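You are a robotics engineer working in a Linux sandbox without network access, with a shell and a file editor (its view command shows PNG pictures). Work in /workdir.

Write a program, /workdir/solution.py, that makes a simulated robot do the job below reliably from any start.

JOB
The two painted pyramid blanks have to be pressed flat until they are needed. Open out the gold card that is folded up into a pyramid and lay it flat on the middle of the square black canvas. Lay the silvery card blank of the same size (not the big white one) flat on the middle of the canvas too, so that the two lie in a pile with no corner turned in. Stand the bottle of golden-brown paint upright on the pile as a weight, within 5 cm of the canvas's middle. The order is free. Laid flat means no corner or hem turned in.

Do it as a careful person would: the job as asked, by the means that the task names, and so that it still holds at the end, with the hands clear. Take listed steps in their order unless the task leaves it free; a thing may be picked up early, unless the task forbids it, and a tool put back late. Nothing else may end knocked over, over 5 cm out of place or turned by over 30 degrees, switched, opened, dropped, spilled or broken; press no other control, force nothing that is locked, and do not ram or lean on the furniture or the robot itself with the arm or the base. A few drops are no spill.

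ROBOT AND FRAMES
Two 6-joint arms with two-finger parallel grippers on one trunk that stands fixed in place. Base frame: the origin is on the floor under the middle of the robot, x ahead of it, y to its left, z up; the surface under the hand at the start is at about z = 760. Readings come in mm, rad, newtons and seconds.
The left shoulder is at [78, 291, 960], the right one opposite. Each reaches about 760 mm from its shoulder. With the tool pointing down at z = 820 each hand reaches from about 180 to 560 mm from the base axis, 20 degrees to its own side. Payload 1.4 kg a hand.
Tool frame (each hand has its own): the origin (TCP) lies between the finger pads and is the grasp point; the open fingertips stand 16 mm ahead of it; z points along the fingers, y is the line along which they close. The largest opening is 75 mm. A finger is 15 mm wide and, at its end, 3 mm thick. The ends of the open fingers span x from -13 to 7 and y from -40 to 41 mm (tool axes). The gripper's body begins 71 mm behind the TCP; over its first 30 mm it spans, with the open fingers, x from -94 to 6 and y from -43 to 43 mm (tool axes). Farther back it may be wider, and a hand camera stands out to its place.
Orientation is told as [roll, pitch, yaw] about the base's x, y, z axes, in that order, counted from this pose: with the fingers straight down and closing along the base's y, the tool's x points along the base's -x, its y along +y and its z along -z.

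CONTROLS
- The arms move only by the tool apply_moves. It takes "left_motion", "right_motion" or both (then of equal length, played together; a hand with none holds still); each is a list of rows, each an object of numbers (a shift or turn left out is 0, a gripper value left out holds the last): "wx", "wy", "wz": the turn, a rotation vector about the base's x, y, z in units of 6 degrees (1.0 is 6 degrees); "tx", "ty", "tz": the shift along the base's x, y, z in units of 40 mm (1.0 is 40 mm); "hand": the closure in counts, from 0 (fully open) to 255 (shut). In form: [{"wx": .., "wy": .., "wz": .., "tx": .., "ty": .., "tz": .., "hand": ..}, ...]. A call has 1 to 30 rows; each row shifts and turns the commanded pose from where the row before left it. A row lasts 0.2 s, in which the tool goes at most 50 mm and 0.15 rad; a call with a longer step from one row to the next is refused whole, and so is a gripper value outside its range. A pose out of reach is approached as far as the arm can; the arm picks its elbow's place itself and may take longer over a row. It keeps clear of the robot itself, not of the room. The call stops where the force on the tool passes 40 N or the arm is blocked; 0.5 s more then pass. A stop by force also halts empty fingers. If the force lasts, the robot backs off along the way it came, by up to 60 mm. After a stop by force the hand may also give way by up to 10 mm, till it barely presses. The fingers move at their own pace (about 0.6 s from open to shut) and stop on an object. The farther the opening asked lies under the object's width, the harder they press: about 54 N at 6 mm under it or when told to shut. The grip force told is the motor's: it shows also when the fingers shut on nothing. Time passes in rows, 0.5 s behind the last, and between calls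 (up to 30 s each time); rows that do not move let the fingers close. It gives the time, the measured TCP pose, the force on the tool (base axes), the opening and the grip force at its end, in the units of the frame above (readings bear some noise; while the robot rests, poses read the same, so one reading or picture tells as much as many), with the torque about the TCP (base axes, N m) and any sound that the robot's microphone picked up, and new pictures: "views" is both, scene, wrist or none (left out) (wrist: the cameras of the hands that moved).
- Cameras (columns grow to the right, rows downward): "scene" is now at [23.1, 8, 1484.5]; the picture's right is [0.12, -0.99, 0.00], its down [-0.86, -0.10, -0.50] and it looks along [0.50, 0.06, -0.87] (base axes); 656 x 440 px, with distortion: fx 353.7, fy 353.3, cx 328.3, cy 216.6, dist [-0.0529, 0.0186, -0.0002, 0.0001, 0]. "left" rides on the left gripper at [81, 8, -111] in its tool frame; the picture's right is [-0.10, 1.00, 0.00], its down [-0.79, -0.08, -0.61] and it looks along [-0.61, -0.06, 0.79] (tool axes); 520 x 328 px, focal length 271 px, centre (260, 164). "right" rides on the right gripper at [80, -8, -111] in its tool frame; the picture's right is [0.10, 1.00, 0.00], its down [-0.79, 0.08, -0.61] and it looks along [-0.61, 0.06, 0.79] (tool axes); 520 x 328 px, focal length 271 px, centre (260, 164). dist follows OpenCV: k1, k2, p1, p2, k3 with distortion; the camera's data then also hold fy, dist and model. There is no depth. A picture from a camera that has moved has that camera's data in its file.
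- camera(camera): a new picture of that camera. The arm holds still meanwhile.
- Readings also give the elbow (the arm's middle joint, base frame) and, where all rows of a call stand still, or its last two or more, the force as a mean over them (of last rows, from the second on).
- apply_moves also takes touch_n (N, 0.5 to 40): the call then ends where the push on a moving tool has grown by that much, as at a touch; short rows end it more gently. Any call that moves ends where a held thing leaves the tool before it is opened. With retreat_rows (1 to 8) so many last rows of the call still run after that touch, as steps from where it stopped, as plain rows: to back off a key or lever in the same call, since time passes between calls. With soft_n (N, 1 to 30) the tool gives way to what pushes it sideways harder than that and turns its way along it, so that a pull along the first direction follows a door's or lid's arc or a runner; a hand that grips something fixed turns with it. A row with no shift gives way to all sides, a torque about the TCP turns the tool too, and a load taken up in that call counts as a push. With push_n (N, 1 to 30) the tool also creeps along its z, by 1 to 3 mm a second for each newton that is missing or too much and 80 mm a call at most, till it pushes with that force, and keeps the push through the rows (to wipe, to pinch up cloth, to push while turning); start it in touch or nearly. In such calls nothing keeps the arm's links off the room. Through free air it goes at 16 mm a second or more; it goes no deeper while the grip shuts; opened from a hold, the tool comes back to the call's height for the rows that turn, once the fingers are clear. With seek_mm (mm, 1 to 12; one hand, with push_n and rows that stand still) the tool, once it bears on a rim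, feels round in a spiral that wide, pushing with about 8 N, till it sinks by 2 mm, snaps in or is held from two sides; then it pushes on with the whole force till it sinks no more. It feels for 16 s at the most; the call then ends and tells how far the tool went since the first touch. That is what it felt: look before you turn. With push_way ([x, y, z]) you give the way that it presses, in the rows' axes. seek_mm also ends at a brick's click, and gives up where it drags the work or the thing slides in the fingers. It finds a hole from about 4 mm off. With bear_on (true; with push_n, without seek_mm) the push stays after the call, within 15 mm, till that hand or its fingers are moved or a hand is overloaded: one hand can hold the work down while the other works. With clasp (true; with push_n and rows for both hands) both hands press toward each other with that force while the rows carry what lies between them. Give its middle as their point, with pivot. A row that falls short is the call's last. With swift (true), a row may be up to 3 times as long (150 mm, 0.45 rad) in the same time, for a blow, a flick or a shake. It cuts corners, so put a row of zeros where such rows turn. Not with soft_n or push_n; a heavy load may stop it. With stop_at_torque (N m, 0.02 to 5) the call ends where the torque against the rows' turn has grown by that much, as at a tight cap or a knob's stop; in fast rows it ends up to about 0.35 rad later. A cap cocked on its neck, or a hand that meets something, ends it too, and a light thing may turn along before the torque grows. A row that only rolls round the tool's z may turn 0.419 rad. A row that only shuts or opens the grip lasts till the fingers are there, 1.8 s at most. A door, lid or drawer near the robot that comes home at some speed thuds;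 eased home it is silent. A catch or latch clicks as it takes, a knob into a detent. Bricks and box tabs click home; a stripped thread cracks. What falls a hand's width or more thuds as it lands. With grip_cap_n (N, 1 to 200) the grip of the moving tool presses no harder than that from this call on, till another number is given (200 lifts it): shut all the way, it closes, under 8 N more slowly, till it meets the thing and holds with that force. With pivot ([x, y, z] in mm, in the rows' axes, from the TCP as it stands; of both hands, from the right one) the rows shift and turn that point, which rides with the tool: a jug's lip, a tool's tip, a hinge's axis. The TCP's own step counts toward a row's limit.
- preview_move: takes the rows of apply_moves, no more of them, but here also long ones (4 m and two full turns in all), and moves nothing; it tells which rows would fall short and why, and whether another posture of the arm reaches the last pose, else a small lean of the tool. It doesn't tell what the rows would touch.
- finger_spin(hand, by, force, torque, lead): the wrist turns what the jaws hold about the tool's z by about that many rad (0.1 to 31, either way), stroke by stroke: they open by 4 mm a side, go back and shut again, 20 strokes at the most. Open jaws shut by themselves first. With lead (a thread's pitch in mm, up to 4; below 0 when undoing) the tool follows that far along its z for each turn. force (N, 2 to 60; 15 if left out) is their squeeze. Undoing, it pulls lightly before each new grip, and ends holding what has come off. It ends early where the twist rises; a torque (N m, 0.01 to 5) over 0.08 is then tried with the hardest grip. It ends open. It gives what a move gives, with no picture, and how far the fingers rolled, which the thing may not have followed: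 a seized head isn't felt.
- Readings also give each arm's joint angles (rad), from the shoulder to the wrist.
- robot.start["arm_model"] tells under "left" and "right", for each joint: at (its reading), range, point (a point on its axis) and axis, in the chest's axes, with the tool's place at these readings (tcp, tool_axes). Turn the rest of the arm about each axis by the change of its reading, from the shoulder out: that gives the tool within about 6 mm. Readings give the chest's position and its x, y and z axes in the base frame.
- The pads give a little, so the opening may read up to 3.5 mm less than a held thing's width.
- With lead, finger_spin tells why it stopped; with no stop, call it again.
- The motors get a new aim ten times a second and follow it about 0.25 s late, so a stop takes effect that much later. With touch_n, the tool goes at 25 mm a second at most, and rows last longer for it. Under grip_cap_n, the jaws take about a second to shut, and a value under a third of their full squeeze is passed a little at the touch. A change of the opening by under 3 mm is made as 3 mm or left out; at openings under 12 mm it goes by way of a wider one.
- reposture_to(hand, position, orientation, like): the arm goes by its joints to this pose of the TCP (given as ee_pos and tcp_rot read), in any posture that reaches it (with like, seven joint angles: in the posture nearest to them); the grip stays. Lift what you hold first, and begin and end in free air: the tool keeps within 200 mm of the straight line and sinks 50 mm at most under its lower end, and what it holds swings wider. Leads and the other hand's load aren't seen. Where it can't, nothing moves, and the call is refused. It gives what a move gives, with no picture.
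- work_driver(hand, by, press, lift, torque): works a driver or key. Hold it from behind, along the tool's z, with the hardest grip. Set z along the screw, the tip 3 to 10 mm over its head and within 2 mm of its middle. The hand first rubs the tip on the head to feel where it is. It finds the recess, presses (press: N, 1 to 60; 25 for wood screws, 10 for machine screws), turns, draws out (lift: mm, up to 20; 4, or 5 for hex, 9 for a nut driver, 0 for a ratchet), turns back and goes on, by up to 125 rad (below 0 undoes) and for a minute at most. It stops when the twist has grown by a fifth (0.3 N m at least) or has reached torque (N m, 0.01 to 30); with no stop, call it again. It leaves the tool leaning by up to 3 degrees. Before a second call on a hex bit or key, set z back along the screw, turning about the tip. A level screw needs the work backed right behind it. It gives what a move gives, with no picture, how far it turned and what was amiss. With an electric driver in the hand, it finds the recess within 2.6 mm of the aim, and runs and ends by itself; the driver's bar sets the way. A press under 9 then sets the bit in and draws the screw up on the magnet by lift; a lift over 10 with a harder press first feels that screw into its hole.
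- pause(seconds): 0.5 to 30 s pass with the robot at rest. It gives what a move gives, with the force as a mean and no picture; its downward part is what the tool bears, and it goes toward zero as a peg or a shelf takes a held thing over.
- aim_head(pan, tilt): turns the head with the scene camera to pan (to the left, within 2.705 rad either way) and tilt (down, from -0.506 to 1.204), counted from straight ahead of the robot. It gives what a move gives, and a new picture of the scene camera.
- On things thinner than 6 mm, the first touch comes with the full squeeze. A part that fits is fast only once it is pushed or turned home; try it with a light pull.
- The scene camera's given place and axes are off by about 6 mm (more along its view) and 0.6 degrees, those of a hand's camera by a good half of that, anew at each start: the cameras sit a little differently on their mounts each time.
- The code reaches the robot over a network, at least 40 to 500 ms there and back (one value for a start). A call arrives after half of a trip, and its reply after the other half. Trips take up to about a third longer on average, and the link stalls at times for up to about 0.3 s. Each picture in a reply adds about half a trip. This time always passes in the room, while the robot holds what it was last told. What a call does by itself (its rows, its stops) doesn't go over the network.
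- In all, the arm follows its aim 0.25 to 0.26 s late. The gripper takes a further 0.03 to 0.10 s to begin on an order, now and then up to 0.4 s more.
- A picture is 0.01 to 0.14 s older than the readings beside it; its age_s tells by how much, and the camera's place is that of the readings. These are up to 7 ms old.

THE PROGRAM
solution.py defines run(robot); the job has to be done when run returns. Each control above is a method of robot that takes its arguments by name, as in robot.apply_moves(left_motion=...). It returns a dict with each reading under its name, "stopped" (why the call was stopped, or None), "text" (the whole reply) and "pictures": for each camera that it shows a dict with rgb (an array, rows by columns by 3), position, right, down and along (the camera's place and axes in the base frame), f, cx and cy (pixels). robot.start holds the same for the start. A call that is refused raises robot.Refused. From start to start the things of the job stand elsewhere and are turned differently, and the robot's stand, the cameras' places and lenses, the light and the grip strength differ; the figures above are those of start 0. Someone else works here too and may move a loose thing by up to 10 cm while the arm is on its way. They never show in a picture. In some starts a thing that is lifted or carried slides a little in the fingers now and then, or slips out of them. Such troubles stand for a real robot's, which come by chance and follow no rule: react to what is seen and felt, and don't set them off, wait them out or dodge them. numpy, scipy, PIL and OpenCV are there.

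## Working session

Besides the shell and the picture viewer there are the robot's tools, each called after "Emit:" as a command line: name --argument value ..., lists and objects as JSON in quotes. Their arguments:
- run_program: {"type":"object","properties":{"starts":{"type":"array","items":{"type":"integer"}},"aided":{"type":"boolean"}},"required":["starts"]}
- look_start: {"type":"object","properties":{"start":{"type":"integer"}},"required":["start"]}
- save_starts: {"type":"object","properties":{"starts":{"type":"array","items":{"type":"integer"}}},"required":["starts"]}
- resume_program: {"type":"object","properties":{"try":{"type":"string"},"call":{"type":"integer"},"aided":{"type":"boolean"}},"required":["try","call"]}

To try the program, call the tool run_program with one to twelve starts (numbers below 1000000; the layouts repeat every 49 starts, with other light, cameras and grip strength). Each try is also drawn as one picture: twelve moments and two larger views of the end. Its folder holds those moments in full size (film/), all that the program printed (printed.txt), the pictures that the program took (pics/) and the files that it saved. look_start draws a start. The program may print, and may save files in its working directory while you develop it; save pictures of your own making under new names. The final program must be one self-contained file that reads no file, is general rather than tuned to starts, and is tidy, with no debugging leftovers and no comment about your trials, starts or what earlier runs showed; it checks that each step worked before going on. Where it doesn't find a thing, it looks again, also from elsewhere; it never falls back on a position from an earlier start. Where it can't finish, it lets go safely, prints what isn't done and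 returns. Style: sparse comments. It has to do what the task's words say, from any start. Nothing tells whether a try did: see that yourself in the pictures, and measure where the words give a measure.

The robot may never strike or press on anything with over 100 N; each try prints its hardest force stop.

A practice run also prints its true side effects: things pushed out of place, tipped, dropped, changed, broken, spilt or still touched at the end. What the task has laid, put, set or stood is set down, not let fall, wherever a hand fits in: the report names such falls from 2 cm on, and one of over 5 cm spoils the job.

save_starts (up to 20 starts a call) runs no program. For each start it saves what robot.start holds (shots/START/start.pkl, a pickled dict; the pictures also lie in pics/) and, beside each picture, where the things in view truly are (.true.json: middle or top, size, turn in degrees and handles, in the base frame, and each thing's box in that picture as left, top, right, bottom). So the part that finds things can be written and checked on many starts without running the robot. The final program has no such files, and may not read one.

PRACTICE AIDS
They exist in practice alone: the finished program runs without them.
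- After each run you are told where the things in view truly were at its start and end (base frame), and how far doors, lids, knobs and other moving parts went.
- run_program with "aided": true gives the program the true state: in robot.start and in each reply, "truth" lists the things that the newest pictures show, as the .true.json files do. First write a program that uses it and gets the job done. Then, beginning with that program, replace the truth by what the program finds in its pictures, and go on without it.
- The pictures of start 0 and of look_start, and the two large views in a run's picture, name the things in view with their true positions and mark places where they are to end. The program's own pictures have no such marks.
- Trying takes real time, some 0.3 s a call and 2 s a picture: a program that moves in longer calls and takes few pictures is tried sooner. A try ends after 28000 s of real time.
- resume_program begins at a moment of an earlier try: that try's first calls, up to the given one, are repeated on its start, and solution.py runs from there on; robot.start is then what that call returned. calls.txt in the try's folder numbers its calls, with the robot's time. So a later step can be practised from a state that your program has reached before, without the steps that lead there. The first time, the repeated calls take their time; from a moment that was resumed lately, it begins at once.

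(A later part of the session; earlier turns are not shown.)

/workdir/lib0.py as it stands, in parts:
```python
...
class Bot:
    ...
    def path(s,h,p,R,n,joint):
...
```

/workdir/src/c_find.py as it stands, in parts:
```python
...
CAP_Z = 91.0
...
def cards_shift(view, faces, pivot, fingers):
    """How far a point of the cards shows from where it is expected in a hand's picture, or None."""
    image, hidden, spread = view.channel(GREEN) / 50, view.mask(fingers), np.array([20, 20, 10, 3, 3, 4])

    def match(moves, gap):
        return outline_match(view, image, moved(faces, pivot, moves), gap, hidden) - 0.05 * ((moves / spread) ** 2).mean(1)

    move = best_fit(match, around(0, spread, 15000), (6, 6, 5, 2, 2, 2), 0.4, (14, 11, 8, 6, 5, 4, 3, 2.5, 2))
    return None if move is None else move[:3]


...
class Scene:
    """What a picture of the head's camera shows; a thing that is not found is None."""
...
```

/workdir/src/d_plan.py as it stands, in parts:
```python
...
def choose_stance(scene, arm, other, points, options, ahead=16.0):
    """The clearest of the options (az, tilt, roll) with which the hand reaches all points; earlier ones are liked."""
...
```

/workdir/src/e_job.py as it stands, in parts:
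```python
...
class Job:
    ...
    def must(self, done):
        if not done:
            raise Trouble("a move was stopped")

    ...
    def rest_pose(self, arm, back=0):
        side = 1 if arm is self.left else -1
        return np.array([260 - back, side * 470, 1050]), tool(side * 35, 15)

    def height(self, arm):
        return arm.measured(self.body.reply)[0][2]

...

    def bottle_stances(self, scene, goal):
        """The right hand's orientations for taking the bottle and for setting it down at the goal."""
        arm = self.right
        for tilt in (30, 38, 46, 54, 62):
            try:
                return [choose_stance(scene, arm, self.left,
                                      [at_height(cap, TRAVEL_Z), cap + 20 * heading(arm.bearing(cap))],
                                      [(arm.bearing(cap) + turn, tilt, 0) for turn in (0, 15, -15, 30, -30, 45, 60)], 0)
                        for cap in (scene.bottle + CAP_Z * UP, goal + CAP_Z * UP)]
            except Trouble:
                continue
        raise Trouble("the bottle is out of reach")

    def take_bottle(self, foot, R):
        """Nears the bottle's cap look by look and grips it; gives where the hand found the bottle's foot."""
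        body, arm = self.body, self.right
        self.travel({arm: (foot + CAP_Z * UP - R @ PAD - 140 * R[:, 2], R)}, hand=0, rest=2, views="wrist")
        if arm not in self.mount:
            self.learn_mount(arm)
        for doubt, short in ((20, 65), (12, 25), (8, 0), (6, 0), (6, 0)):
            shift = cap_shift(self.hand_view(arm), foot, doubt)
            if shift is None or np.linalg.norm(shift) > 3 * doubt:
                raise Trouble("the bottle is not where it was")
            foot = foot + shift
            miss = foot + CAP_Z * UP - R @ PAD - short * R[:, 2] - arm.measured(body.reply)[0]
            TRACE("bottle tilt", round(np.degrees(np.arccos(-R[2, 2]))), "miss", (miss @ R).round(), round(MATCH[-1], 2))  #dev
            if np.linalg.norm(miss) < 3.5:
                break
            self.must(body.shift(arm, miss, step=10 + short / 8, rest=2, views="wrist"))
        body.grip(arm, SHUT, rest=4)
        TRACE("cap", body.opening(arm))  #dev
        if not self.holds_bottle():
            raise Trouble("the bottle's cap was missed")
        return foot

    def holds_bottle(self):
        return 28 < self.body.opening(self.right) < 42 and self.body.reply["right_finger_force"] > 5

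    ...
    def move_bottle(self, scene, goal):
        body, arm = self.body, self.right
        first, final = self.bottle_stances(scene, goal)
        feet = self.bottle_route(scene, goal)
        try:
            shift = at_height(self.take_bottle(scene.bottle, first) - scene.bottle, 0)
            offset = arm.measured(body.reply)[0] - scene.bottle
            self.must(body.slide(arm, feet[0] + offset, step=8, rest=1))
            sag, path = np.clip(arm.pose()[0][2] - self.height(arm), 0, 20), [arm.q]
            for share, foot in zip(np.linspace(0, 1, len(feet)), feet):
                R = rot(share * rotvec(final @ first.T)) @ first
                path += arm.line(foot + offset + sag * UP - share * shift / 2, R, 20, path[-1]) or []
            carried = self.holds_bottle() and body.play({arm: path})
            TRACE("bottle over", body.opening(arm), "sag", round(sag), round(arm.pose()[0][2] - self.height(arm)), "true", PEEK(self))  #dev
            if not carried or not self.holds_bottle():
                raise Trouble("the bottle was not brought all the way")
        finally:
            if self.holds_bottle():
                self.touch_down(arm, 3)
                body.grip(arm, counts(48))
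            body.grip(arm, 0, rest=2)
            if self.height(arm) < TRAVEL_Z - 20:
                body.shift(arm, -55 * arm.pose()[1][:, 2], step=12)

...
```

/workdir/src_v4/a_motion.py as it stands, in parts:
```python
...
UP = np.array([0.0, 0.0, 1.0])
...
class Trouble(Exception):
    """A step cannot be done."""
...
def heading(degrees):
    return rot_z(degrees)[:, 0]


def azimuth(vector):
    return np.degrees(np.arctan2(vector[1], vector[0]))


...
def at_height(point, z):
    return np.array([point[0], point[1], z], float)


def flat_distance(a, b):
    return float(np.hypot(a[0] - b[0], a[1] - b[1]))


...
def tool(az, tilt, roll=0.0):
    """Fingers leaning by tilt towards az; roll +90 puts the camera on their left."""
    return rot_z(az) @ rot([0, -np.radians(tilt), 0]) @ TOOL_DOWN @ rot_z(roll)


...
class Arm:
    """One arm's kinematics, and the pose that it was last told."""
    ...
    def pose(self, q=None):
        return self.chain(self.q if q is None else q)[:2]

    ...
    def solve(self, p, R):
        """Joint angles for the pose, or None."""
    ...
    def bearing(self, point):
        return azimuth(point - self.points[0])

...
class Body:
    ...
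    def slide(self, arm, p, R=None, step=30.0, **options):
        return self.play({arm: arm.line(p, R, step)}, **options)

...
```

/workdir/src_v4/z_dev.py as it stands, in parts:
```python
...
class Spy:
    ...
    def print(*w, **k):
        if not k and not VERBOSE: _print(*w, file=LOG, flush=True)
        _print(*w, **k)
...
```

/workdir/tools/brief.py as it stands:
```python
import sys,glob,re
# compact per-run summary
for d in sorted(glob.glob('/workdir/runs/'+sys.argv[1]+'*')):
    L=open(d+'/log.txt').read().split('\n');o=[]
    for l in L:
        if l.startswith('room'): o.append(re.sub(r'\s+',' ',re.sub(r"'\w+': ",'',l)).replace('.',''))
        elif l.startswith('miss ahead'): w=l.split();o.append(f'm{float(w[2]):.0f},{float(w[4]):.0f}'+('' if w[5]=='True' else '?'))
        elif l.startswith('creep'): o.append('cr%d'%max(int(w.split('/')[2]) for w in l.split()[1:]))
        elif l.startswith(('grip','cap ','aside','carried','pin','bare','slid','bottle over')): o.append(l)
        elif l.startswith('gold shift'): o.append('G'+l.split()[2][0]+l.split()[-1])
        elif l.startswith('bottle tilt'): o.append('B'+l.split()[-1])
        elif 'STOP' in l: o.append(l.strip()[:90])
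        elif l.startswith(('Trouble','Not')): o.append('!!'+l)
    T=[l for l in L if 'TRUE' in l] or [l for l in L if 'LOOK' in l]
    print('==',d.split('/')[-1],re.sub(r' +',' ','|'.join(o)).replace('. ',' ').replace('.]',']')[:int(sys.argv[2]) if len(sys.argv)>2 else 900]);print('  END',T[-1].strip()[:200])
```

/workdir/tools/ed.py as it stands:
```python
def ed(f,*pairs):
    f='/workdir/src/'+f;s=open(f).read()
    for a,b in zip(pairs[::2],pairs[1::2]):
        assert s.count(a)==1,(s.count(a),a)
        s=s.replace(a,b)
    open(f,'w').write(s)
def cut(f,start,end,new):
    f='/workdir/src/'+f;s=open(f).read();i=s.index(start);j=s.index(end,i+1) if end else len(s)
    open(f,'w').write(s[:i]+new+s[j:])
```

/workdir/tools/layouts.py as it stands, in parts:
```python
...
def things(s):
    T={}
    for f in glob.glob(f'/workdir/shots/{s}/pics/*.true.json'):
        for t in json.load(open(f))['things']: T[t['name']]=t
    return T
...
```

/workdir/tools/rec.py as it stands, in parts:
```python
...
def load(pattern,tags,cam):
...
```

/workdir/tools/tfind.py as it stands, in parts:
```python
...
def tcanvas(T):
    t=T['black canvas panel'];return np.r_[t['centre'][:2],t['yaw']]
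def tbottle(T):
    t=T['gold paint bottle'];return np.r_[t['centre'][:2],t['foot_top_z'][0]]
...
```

Emit:
run_program --starts '[107,108,109,111,113]' --aided true

```text
start 107: the program ran to its end; ended at 264 s after 148 calls; force stops 0; side effects: none; picture: runs/033_start107/film.png
truly, at the start (base frame, mm): folded gold pyramid middle [726.0, 92.0, 792.0], its own corners [[603.0, 100.0, 767.0], [603.0, 91.0, 767.0], [789.0, -18.0, 762.0], [795.0, 198.0, 762.0]], 73% lying open; middle of the canvas top [362.0, -93.0, 775.0], turned -147.0 degrees; top silver blank middle [672.0, 89.0, 764.0], its own corners [[774.0, -49.0, 764.0], [828.0, 160.0, 761.0], [615.0, 214.0, 767.0], [558.0, 9.0, 766.0]], 100% lying open; gold paint bottle middle [681.0, -335.0, 807.0], turned -103.0 degrees; black canvas panel middle [362.0, -93.0, 768.0], turned -147.0 degrees; dial middle [290.0, -520.0, 808.0], turned to 0.0 degrees (shut 0.0, open 355.0); kitchen timer middle [290.0, -520.0, 777.0], turned 100.0 degrees
truly, at the end (base frame, mm): folded gold pyramid middle [389.0, -99.0, 778.0], its own corners [[221.0, -87.0, 776.0], [348.0, -262.0, 778.0], [522.0, -136.0, 783.0], [396.0, 38.0, 783.0]], 100% lying open; middle of the canvas top [362.0, -93.0, 775.0], turned -147.0 degrees; top silver blank middle [357.0, -103.0, 777.0], its own corners [[470.0, -231.0, 777.0], [506.0, -18.0, 777.0], [289.0, 16.0, 778.0], [249.0, -193.0, 781.0]], 100% lying open; gold paint bottle middle [345.0, -99.0, 824.0], turned -7.0 degrees; dial middle [290.0, -520.0, 808.0], turned to 0.0 degrees (shut 0.0, open 355.0); kitchen timer middle [290.0, -520.0, 777.0], turned 100.0 degrees; small spray bottle middle [310.0, -670.0, 872.0], turned 110.0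 degrees; brush rinsing jar middle [450.0, -550.0, 807.0], turned 90.0 degrees; gold paint cap middle [345.0, -99.0, 866.0], turned -7.0 degrees; big white pyramid blank middle [564.0, 386.0, 761.0], its own corners [[425.0, 544.0, 762.0], [361.0, 284.0, 761.0], [656.0, 236.0, 764.0], [698.0, 495.0, 765.0]], 100% lying open; dish of gold paint middle [590.0, -430.0, 774.0], turned 90.0 degrees; dish of white glue middle [515.0, 675.0, 774.0], turned 90.0 degrees; sponge middle [550.0, -660.0, 775.0]
truly, parts that move: dial turns from 0 (shut) to 355 (open) degrees: 0 at the start, 0 to 0 on the way, 0 at the end
Trouble: the silver card was not brought all the way
Done.

start 108: the program ran to its end; ended at 396 s after 222 calls; force stops 0; side effects: none; picture: runs/033_start108/film.png
truly, at the start (base frame, mm): folded gold pyramid middle [726.0, 142.0, 792.0], its own corners [[603.0, 150.0, 767.0], [603.0, 141.0, 767.0], [789.0, 32.0, 762.0], [795.0, 248.0, 762.0]], 73% lying open; middle of the canvas top [312.0, -2.0, 775.0], turned -93.0 degrees; top silver blank middle [672.0, 139.0, 764.0], its own corners [[774.0, 1.0, 764.0], [828.0, 210.0, 761.0], [615.0, 264.0, 767.0], [558.0, 59.0, 766.0]], 100% lying open; gold paint bottle middle [762.0, -267.0, 807.0], turned -79.0 degrees; black canvas panel middle [312.0, -2.0, 768.0], turned -93.0 degrees; dial middle [290.0, -470.0, 808.0], turned to 0.0 degrees (shut 0.0, open 355.0); kitchen timer middle [290.0, -470.0, 777.0], turned 100.0 degrees; brush rinsing jar middle [450.0, -500.0, 807.0], turned 90.0 degrees; dish of gold paint middle [590.0, -380.0, 774.0], turned 90.0 degrees
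truly, at the end (base frame, mm): folded gold pyramid middle [316.0, -15.0, 787.0], its own corners [[197.0, -127.0, 776.0], [392.0, -159.0, 776.0], [436.0, 51.0, 779.0], [224.0, 87.0, 780.0]], 100% lying open; middle of the canvas top [312.0, -2.0, 775.0], turned -93.0 degrees; top silver blank middle [318.0, -27.0, 777.0], its own corners [[477.0, 34.0, 777.0], [290.0, 142.0, 777.0], [182.0, -49.0, 777.0], [365.0, -159.0, 779.0]], 100% lying open; gold paint bottle middle [762.0, -267.0, 807.0], turned -79.0 degrees; small spray bottle trigger middle [321.0, -649.0, 940.0], turned to -0.0 degrees (shut 0.0, open 20.0); dial middle [290.0, -470.0, 808.0], turned to 0.0 degrees (shut 0.0, open 355.0); small spray bottle middle [310.0, -620.0, 872.0], turned 110.0 degrees; kitchen timer middle [290.0, -470.0, 777.0], turned 100.0 degrees; brush rinsing jar middle [450.0, -500.0, 807.0], turned 90.0 degrees; big white pyramid blank middle [564.0, 436.0, 761.0], its own corners [[425.0, 594.0, 762.0], [361.0, 334.0, 761.0], [656.0, 286.0, 764.0], [698.0, 545.0, 765.0]], 100% lying open; sponge middle [550.0, -610.0, 775.0]
truly, parts that move: dial turns from 0 (shut) to 355 (open) degrees: 0 at the start, 0 to 0 on the way, 0 at the end; small spray bottle trigger turns from 0 (shut) to 20 (open) degrees: -0 at the start, -0 to -0 on the way, -0 at the end
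Trouble: the silver card was not brought all the way
Trouble: the bottle is out of reach
Trouble: the bottle is out of reach
Trouble: the bottle is out of reach
Trouble: the bottle is out of reach
Trouble: the bottle is out of reach
Trouble: the bottle is out of reach
Trouble: the bottle is out of reach
Not done: the gold card does not lie flat; the bottle does not stand on the canvas's middle

start 109: the program ran to its end; ended at 341 s after 177 calls; force stops 0; side effects: none; picture: runs/033_start109/film.png
truly, at the start (base frame, mm): folded gold pyramid middle [555.0, 331.0, 792.0], its own corners [[461.0, 250.0, 767.0], [468.0, 243.0, 767.0], [676.0, 298.0, 762.0], [528.0, 454.0, 762.0]], 73% lying open; middle of the canvas top [474.0, -112.0, 775.0], turned 130.0 degrees; top silver blank middle [519.0, 291.0, 764.0], its own corners [[688.0, 265.0, 764.0], [579.0, 451.0, 761.0], [390.0, 339.0, 767.0], [494.0, 153.0, 766.0]], 100% lying open; gold paint bottle middle [672.0, -29.0, 807.0], turned 47.0 degrees; black canvas panel middle [474.0, -112.0, 768.0], turned 130.0 degrees; big white pyramid blank middle [232.0, 424.0, 761.0], its own corners [[23.0, 438.0, 762.0], [160.0, 208.0, 761.0], [403.0, 383.0, 764.0], [249.0, 596.0, 765.0]], 100% lying open; gold paint cap middle [672.0, -29.0, 849.0], turned 47.0 degrees
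truly, at the end (base frame, mm): folded gold pyramid middle [491.0, -114.0, 778.0], its own corners [[324.0, -97.0, 779.0], [445.0, -276.0, 779.0], [623.0, -155.0, 783.0], [503.0, 23.0, 781.0]], 100% lying open; middle of the canvas top [475.0, -112.0, 775.0], turned 130.0 degrees; top silver blank middle [475.0, -123.0, 776.0], its own corners [[644.0, -153.0, 777.0], [539.0, 36.0, 777.0], [348.0, -72.0, 778.0], [448.0, -261.0, 779.0]], 100% lying open; gold paint bottle middle [462.0, -115.0, 824.0], turned 65.0 degrees; big white pyramid blank middle [232.0, 424.0, 761.0], its own corners [[23.0, 438.0, 762.0], [160.0, 208.0, 761.0], [403.0, 383.0, 764.0], [249.0, 596.0, 765.0]], 100% lying open
truly, parts that move: dial turns from 0 (shut) to 355 (open) degrees: 0 at the start, 0 to 0 on the way, 0 at the end
Trouble: the silver card was not brought all the way
Trouble: a move was stopped
Done.

start 111: the program ran to its end; ended at 385 s after 232 calls; force stops 0; side effects: none; picture: runs/033_start111/film.png
truly, at the start (base frame, mm): folded gold pyramid middle [726.0, 142.0, 792.0], its own corners [[603.0, 150.0, 767.0], [603.0, 141.0, 767.0], [789.0, 32.0, 762.0], [795.0, 248.0, 762.0]], 73% lying open; middle of the canvas top [387.0, 95.0, 775.0], turned -2.0 degrees; top silver blank middle [672.0, 139.0, 764.0], its own corners [[774.0, 1.0, 764.0], [828.0, 210.0, 761.0], [615.0, 264.0, 767.0], [558.0, 59.0, 766.0]], 100% lying open; gold paint bottle middle [747.0, -178.0, 807.0], turned -55.0 degrees; black canvas panel middle [387.0, 95.0, 768.0], turned -2.0 degrees
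truly, at the end (base frame, mm): folded gold pyramid middle [405.0, 77.0, 787.0], its own corners [[263.0, 158.0, 777.0], [289.0, -37.0, 776.0], [503.0, -19.0, 780.0], [476.0, 194.0, 779.0]], 100% lying open; middle of the canvas top [387.0, 95.0, 775.0], turned -2.0 degrees; top silver blank middle [377.0, 87.0, 777.0], its own corners [[484.0, -47.0, 777.0], [531.0, 164.0, 777.0], [316.0, 210.0, 777.0], [265.0, 3.0, 779.0]], 100% lying open; gold paint bottle middle [747.0, -178.0, 807.0], turned -55.0 degrees; small spray bottle trigger middle [321.0, -649.0, 940.0], turned to -0.0 degrees (shut 0.0, open 20.0); dial middle [290.0, -470.0, 808.0], turned to 0.0 degrees (shut 0.0, open 355.0); small spray bottle middle [310.0, -620.0, 872.0], turned 110.0 degrees; kitchen timer middle [290.0, -470.0, 777.0], turned 100.0 degrees; brush rinsing jar middle [450.0, -500.0, 807.0], turned 90.0 degrees; big white pyramid blank middle [564.0, 436.0, 761.0], its own corners [[425.0, 594.0, 762.0], [361.0, 334.0, 761.0], [656.0, 286.0, 764.0], [698.0, 545.0, 765.0]], 100% lying open; sponge middle [550.0, -610.0, 775.0]
truly, parts that move: dial turns from 0 (shut) to 355 (open) degrees: 0 at the start, 0 to 0 on the way, 0 at the end; small spray bottle trigger turns from 0 (shut) to 20 (open) degrees: -0 at the start, -0 to -0 on the way, -0 at the end
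Trouble: the silver card was not brought all the way
Trouble: the bottle is out of reach
Trouble: the bottle is out of reach
Trouble: the bottle is out of reach
Trouble: the bottle is out of reach
Trouble: the bottle is out of reach
Trouble: the bottle is out of reach
Trouble: the bottle is out of reach
Not done: the gold card does not lie flat; the bottle does not stand on the canvas's middle

start 113: the program ran to its end; ended at 245 s after 145 calls; force stops 0; side effects: none; picture: runs/033_start113/film.png
truly, at the start (base frame, mm): folded gold pyramid middle [726.0, 142.0, 792.0], its own corners [[603.0, 150.0, 767.0], [603.0, 141.0, 767.0], [789.0, 32.0, 762.0], [795.0, 248.0, 762.0]], 73% lying open; middle of the canvas top [387.0, 45.0, 775.0], turned 81.0 degrees; top silver blank middle [672.0, 139.0, 764.0], its own corners [[774.0, 1.0, 764.0], [828.0, 210.0, 761.0], [615.0, 264.0, 767.0], [558.0, 59.0, 766.0]], 100% lying open; gold paint bottle middle [747.0, -212.0, 807.0], turned -19.0 degrees; black canvas panel middle [387.0, 45.0, 768.0], turned 81.0 degrees; dial middle [290.0, -470.0, 808.0], turned to 0.0 degrees (shut 0.0, open 355.0); kitchen timer middle [290.0, -470.0, 777.0], turned 100.0 degrees; dish of gold paint middle [590.0, -380.0, 774.0], turned 90.0 degrees
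truly, at the end (base frame, mm): folded gold pyramid middle [396.0, 35.0, 778.0], its own corners [[305.0, 176.0, 776.0], [241.0, -30.0, 778.0], [447.0, -93.0, 783.0], [510.0, 112.0, 783.0]], 100% lying open; middle of the canvas top [387.0, 45.0, 775.0], turned 81.0 degrees; top silver blank middle [381.0, 38.0, 777.0], its own corners [[416.0, -130.0, 777.0], [553.0, 38.0, 778.0], [381.0, 175.0, 778.0], [244.0, 13.0, 779.0]], 100% lying open; gold paint bottle middle [358.0, 43.0, 824.0], turned 22.0 degrees; small spray bottle trigger middle [321.0, -649.0, 940.0], turned to -0.0 degrees (shut 0.0, open 20.0); dial middle [290.0, -470.0, 808.0], turned to 0.0 degrees (shut 0.0, open 355.0); small spray bottle middle [310.0, -620.0, 872.0], turned 110.0 degrees; kitchen timer middle [290.0, -470.0, 777.0], turned 100.0 degrees; brush rinsing jar middle [450.0, -500.0, 807.0], turned 90.0 degrees; big white pyramid blank middle [564.0, 436.0, 761.0], its own corners [[425.0, 594.0, 762.0], [361.0, 334.0, 761.0], [656.0, 286.0, 764.0], [698.0, 545.0, 765.0]], 100% lying open; sponge middle [550.0, -610.0, 775.0]; dish of gold paint middle [590.0, -380.0, 774.0], turned 90.0 degrees
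truly, parts that move: dial turns from 0 (shut) to 355 (open) degrees: 0 at the start, 0 to 0 on the way, 0 at the end; small spray bottle trigger turns from 0 (shut) to 20 (open) degrees: -0 at the start, -0 to -0 on the way, -0 at the end
Trouble: the silver card was not brought all the way
Done.
```

```bash
cd /workdir && python tools/brief.py 033 1100
```

```text
== 033_start107 slid CUT [0.6515000000000001]|bare [215 112 -15] -107|room [0 0 0] az 33 bottle gap 178 [31 38 44 52 63 75] {46, 0, 15, 55, 20}|m15,-2|m17,-2|m13,-5|cr10|grip 1.6|carried 1.6|!!Trouble: the silver card was not brought all the way|bare [107 12 1] 38|Gr0.55|slid [-147 -82 0] [-146 -81 0]|Gl0.49|pin [-44 -54 1] 36|Gr0.58|Gl0.44|slid [-103 -14 0] [-97 -13 4]|Gl0.47|slid [-44 -2 0] [-37 -7 3]|Gl0.43|B0.79|B0.77|B0.76|B0.74|B0.75|cap 36.0|bottle over 36.0 sag 16 7 true z 48.0 tilt 2 at [-14 -10]
  END TRUE can [362 -93] sil [ 17 -15] c11 az -9 top 21 open 1.0 gold [  9 -19] c28 az -144 top 23 open 1.0 w [564 386] bot [-17  -6] z 17.0 tilt 0
== 033_start108 slid CUT [0.261]|bare [267 75 -15] -130|room [0 0 0] az 35 bottle gap 157 [ 31 34 35 61 80 109] {45, 0, 98, 35, 24}|m18,-6|cr10|grip 1.4|carried 1.4|!!Trouble: the silver card was not brought all the way|bare [178 50 -15] -41|room [40 0 0] az 36 bottle gap 158 [ 34 34 35 61 79 109] {42, 0, 97, 32, 40}|m14,-3|cr10|grip 1.4|carried 1.4|Gl0.52|pin [ -6 -75 1] 28|Gr0.61|Gl0.56|slid [ 2 -59 0] [ 2 -57 1]|Gl0.6|!!Trouble: the bottle is out of reach|Gl0.59|!!Trouble: the bottle is out of reach|Gl0.59|!!Trouble: the bottle is out of reach|Gl0.7|!!Trouble: the bottle is out of reach|Gl0.7|!!Trouble: the bottle is out of reach|Gl0.58|!!Trouble: the bottle is out of reach|Gl0.72|!!Trouble: the bottle is out of reach|!!Not done: the gold card does not lie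 flat; the bottle does not stand on the canvas's middle
  END TRUE can [312  -2] sil [18 -6] c26 az 60 top 21 open 1.0 gold [  1 -31] c14 az -100 top 48 open 1.0 w [564 436] bot [ 450 -265] z 0.0 tilt 0
== 033_start109 slid CUT [0.69]|bare [ 27 283 -15] -68|room [0 0 0] az 58 bottle gap 35 [76 76 75 74 72 71] {53, 0, 98, -39, 20}|m14,-2|m13,-4|cr13|grip 1.6|carried 1.6|!!Trouble: the silver card was not brought all the way|bare [-18 67 1] 51|Gr0.68|slid [ 15 -136 0] [ 15 -136 -1]|Gl0.59|pin [-61 -12 1] 28|Gr0.65|Gl0.56|slid [-15 -45 0] [ -9 -42 0]|Gl0.6|slid [ 12 -44 0] [ 13 -45 0]|Gl0.71|B0.77|B0.75|B0.75|B0.76|cap 35.6|STOP call 135 stopped in row 6 (right hand): the held thing left the tool; the commanded p|!!Trouble: a move was stopped|Gl0.68|B0.77|B0.75|B0.74|B0.75|cap 35.6|bottle over 35.6 sag 17 8 true z 47.0 tilt 2 at [-16 -3]
  END TRUE can [ 475 -112] sil [21 -1] c11 az 29 top 19 open 1.0 gold [ -2 -14] c16 az -146 top 23 open 1.0 w [232 424] bot [-13  -3] z 17.0 tilt 0
== 033_start111 slid CUT [0.679]|bare [189 -29 -15] -55|room [ 30 -10 0] az 33 bottle gap 121 [31 22 20 47 53 63] {38, 0, 16, 185, 32}|m19,-6|cr17|grip 1.4|carried 1.4|!!Trouble: the silver card was not brought all the way|bare [ 53 -53 1] 44|Gr0.72|slid [-102 -10 0] [-102 -10 -0]|Gl0.52|pin [-55 -18 1] 28|Gr0.77|Gl0.52|slid [-30 -9 0] [-22 -8 1]|Gl0.57|slid [-15 13 0] [-14 11 1]|Gl0.6|!!Trouble: the bottle is out of reach|Gl0.58|!!Trouble: the bottle is out of reach|Gl0.59|!!Trouble: the bottle is out of reach|Gl0.58|slid [-18 18 0] [-16 16 1]|Gl0.6|!!Trouble: the bottle is out of reach|Gl0.61|!!Trouble: the bottle is out of reach|Gl0.59|!!Trouble: the bottle is out of reach|Gl0.56|slid [-15 18 0] [-14 18 0]|Gl0.59|!!Trouble: the bottle is out of reach|!!Not done: the gold card does not lie flat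; the bottle does not stand on the canvas's middle
  END TRUE can [387  95] sil [ 12 -14] c13 az -12 top 20 open 1.0 gold [ -0 -20] c25 az -173 top 50 open 1.0 w [564 436] bot [ 360 -273] z 0.0 tilt 0
== 033_start113 slid CUT [0.43700000000000006]|bare [190 24 -15] -49|room [30 0 0] az 34 bottle gap 153 [31 17 31 51 61 68] {32, 0, 15, 149, 20}|m10,-3|cr14|grip 1.5|carried 1.5|!!Trouble: the silver card was not brought all the way|bare [118 6 1] 19|Gr0.71|slid [-221 -56 0] [-219 -53 -1]|Gl0.59|pin [-50 -3 1] 29|Gr0.75|Gl0.52|slid [-37 -3 0] [-28 -4 1]|Gl0.61|slid [-13 14 0] [-11 12 1]|Gl0.56|B0.69|B0.77|B0.75|B0.7|B0.67|cap 35.6|bottle over 35.6 sag 15 16 true z 34.0 tilt 4 at [-31 -4]
  END TRUE can [387  45] sil [ 12 -22] c9 az -39 top 19 open 1.0 gold [-12  -4] c13 az 163 top 23 open 1.0 w [564 436] bot [-29  -2] z 16.0 tilt 1
```

```bash
cd /workdir; cat tools/tplan.py | head -30; cat > /tmp/q.py <<'EOF'
import sys,pickle,json,glob;sys.path.insert(0,'src')
from e_job import *
st=pickle.load(open(f'shots/0/start.pkl','rb'));a=Arm(st,'right');print(a.limits.round(2).tolist())
for roll in (0,180):
  for tilt in (30,46,54,62,70,78,86):
    R=tool(5,tilt,roll);o=[]
    for z in (851,900,945):
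        r=[r for r in range(500,830,5) if a.solve(at_height(a.points[0]+r*heading(5),z),R) is not None]
        o.append((min(r),max(r)) if r else None)
    print(roll,tilt,o)
o=[]
for s in range(49):
    for f in glob.glob(f'shots/{s}/pics/*.true.json'):
        J=json.load(open(f));J=J if isinstance(J,list) else J.get('things',J)
        b=[t for t in J if t['name']=='gold paint bottle']
        if b: o.append((round(flat_distance(b[0]['centre'],(60,-300))),s,b[0]['centre'][:2]));break
print(len(o),sorted(o)[::-1][:12],sorted(o)[:3])
EOF
python /tmp/q.py
```

```text
import sys,time,pickle;sys.path[:0]=['/workdir/tools','/workdir/src']
from tfind import *
from d_plan import *
from layouts import things
ims=[]
for s in map(int,sys.argv[1:]) if len(sys.argv)>1 else range(49):
    T=things(s);st=pickle.load(open(f'/workdir/shots/{s}/start.pkl','rb'));arm=Arm(st,'right')
    sc=Scene.__new__(Scene);sc.canvas=tcanvas(T);sc.silver=tsilver(T);sc.gold=tgold(T);sc.gold[3]=88
    sc.bottle=tbottle(T) if 'gold paint bottle' in T else np.array([700,-250,760.])
    m=np.ones((220,320),np.uint8)
    W=at_height(sc.silver,0)+(np.array([[361,334,0],[656,286,0],[698,545,0],[425,594,0]])-[694,134,0])@rot_z(sc.silver[2]+15).T
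    cv2.fillConvexPoly(m,np.int32((W[:,1::-1]+[800,0])/5),0);sc.free_map=5*cv2.distanceTransform(m,2,5)
    c=sc.on_silver(-108,-108)
    for room in range(0,130,10):
        c2=c+room*heading(sc.silver[2]-10);az=arm.bearing(c2)
        if sc.on_canvas(c2-np.outer(np.arange(0,61,10),heading(az))).max()<-16:break
    t=time.time();P=Carry(sc,arm,c2,sc.silver[2]+45,az)
    print(s,'room',room,f'off {az-sc.silver[2]-45:.0f} bgap {P.bottle_gap:.0f}',(P.turns[::6]+P.crease).round().astype(int).tolist(),*P.report.values())
    im=np.full((380,400,3),255,np.uint8);px=lambda p:np.int32(np.c_[200-(p[:,1]-50)/2,380-(p[:,0]-150)/2])
    cv2.fillConvexPoly(im,px(canvas_shape(sc.canvas[None])[0,0]),(190,190,190));cv2.polylines(im,[px(W)],True,(0,160,0));cv2.circle(im,px(sc.bottle[None])[0],16,(0,100,200),-1)
    for i in range(0,31,6):
        cv2.polylines(im,[px(to_points(complex(*P.grips[i,:2])-20*np.exp(1j*np.radians(az+P.turns[i]))+np.exp(1j*np.radians(P.crease+P.turns[i]))*P.RIM))],True,(255-8*i,0,8*i))
    cv2.polylines(im,[px(P.grips)],False,(0,0,0),2);ims.append(im)
if len(ims)<20: mont(ims,'/workdir/view/a.png',4,0.9,sys.argv[1:])
print(time.time()-t)
[[-2.58, 3.02], [-1.54, 2.06], [0.03, 3.05], [-1.54, 1.54], [0.03, 3.11], [-2.06, 2.06]]
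0 30 [(500, 605), (500, 590), (500, 570)]
0 46 [(500, 670), (500, 660), (500, 645)]
0 54 [(500, 700), (500, 690), (500, 680)]
0 62 [(500, 725), (500, 720), (500, 710)]
0 70 [(500, 745), (500, 740), (500, 735)]
0 78 [(500, 760), (500, 760), (500, 755)]
0 86 [(500, 770), (500, 770), (500, 770)]
180 30 [None, None, None]
180 46 [None, None, None]
180 54 [None, None, None]
180 62 [None, None, None]
180 70 [None, None, None]
180 78 [None, None, None]
180 86 [None, None, None]
47 [(704, 37, [756.0, -197.0]), (703, 10, [762.0, -267.0]), (698, 13, [747.0, -178.0]), (697, 27, [749.0, -196.0]), (693, 15, [747.0, -212.0]), (687, 21, [734.0, -167.0]), (683, 48, [736.0, -203.0]), (683, 2, [715.0, -106.0]), (676, 16, [732.0, -223.0]), (672, 25, [727.0, -221.0]), (669, 11, [672.0, -29.0]), (645, 7, [703.0, -250.0])] [(331, 22, [389.0, -265.0]), (336, 23, [392.0, -249.0]), (367, 31, [410.0, -191.0])]
```

```bash
cd /workdir && cat > /tmp/ed1.py <<'EOF'
import sys;sys.path.insert(0,'tools')
from ed import *
cut('e_job.py','    def bottle_stances','    def take_bottle','''    def bottle_stances(self, scene, goal):
        """The right hand's orientations for taking the bottle and for setting it down at the goal."""
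        def stance(foot, tilt):
            cap, az = foot + CAP_Z * UP, self.right.bearing(foot)
            options = [(az + turn, tilt, 0) for turn in (0, 15, -15, 30, -30, 45, 60)]
            return choose_stance(scene, self.right, self.left, [cap + 45 * UP, cap + 20 * heading(az)], options, 0)

        for tilt in (30, 38, 46, 54, 60, 64, 68, 72, 76):
            try:
                return stance(scene.bottle, tilt), stance(goal, tilt)
            except Trouble:
                continue
        raise Trouble("the bottle is out of reach")

''')
ed('e_job.py','''            self.must(body.slide(arm, feet[0] + offset, step=8, rest=1))
            sag, path = np.clip(arm.pose()[0][2] - self.height(arm), 0, 20), [arm.q]''','''            lifted = body.slide(arm, feet[0] + offset, step=8, rest=1) and self.holds_bottle()
            sag, path = np.clip(arm.pose()[0][2] - self.height(arm), 0, 14), [arm.q]''','carried = self.holds_bottle() and body.play','carried = lifted and body.play')
ed('c_find.py','(6, 6, 5, 2, 2, 2), 0.4,','(6, 6, 5, 2, 2, 2), 0.33,')
EOF
python /tmp/ed1.py; python build.py; cat > tools/treach.py <<'EOF'
import sys,time,pickle;sys.path[:0]=['/workdir/tools','/workdir/src']
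from tfind import *
from e_job import *
from layouts import things
class Rb: pass
o=[]
for s in range(49):
    T=things(s)
    if 'gold paint bottle' not in T: o.append((s,'?'));continue
    r=Rb();r.start=pickle.load(open(f'/workdir/shots/{s}/start.pkl','rb'));job=Job(r)
    sc=Scene.__new__(Scene);sc.canvas=tcanvas(T);sc.bottle=tbottle(T);sc.bottle+=15*heading(job.right.bearing(sc.bottle));sc.free_map=np.full((220,320),200,np.float32)
    job.left.q=job.left.solve(*job.rest_pose(job.left))
    try:
        a,b=job.bottle_stances(sc,at_height(sc.canvas,778));t=round(np.degrees(np.arccos(-a[2,2])))
        if t>46:o.append((s,t,round(azimuth(b[:,2])-job.right.bearing(at_height(sc.canvas,0)))))
    except Trouble: o.append((s,'FAIL'))
print(o)
EOF
python tools/treach.py
```

```text
[(2, 60, 0), (7, 54, 15), (10, 68, 15), (11, 60, 0), (13, 64, 0), (15, 64, 0), (16, 60, 0), (21, 60, 0), (25, 60, 0), (27, 64, 0), (28, '?'), (29, '?'), (37, 68, 0), (44, 54, 0), (48, 60, 0)]
```

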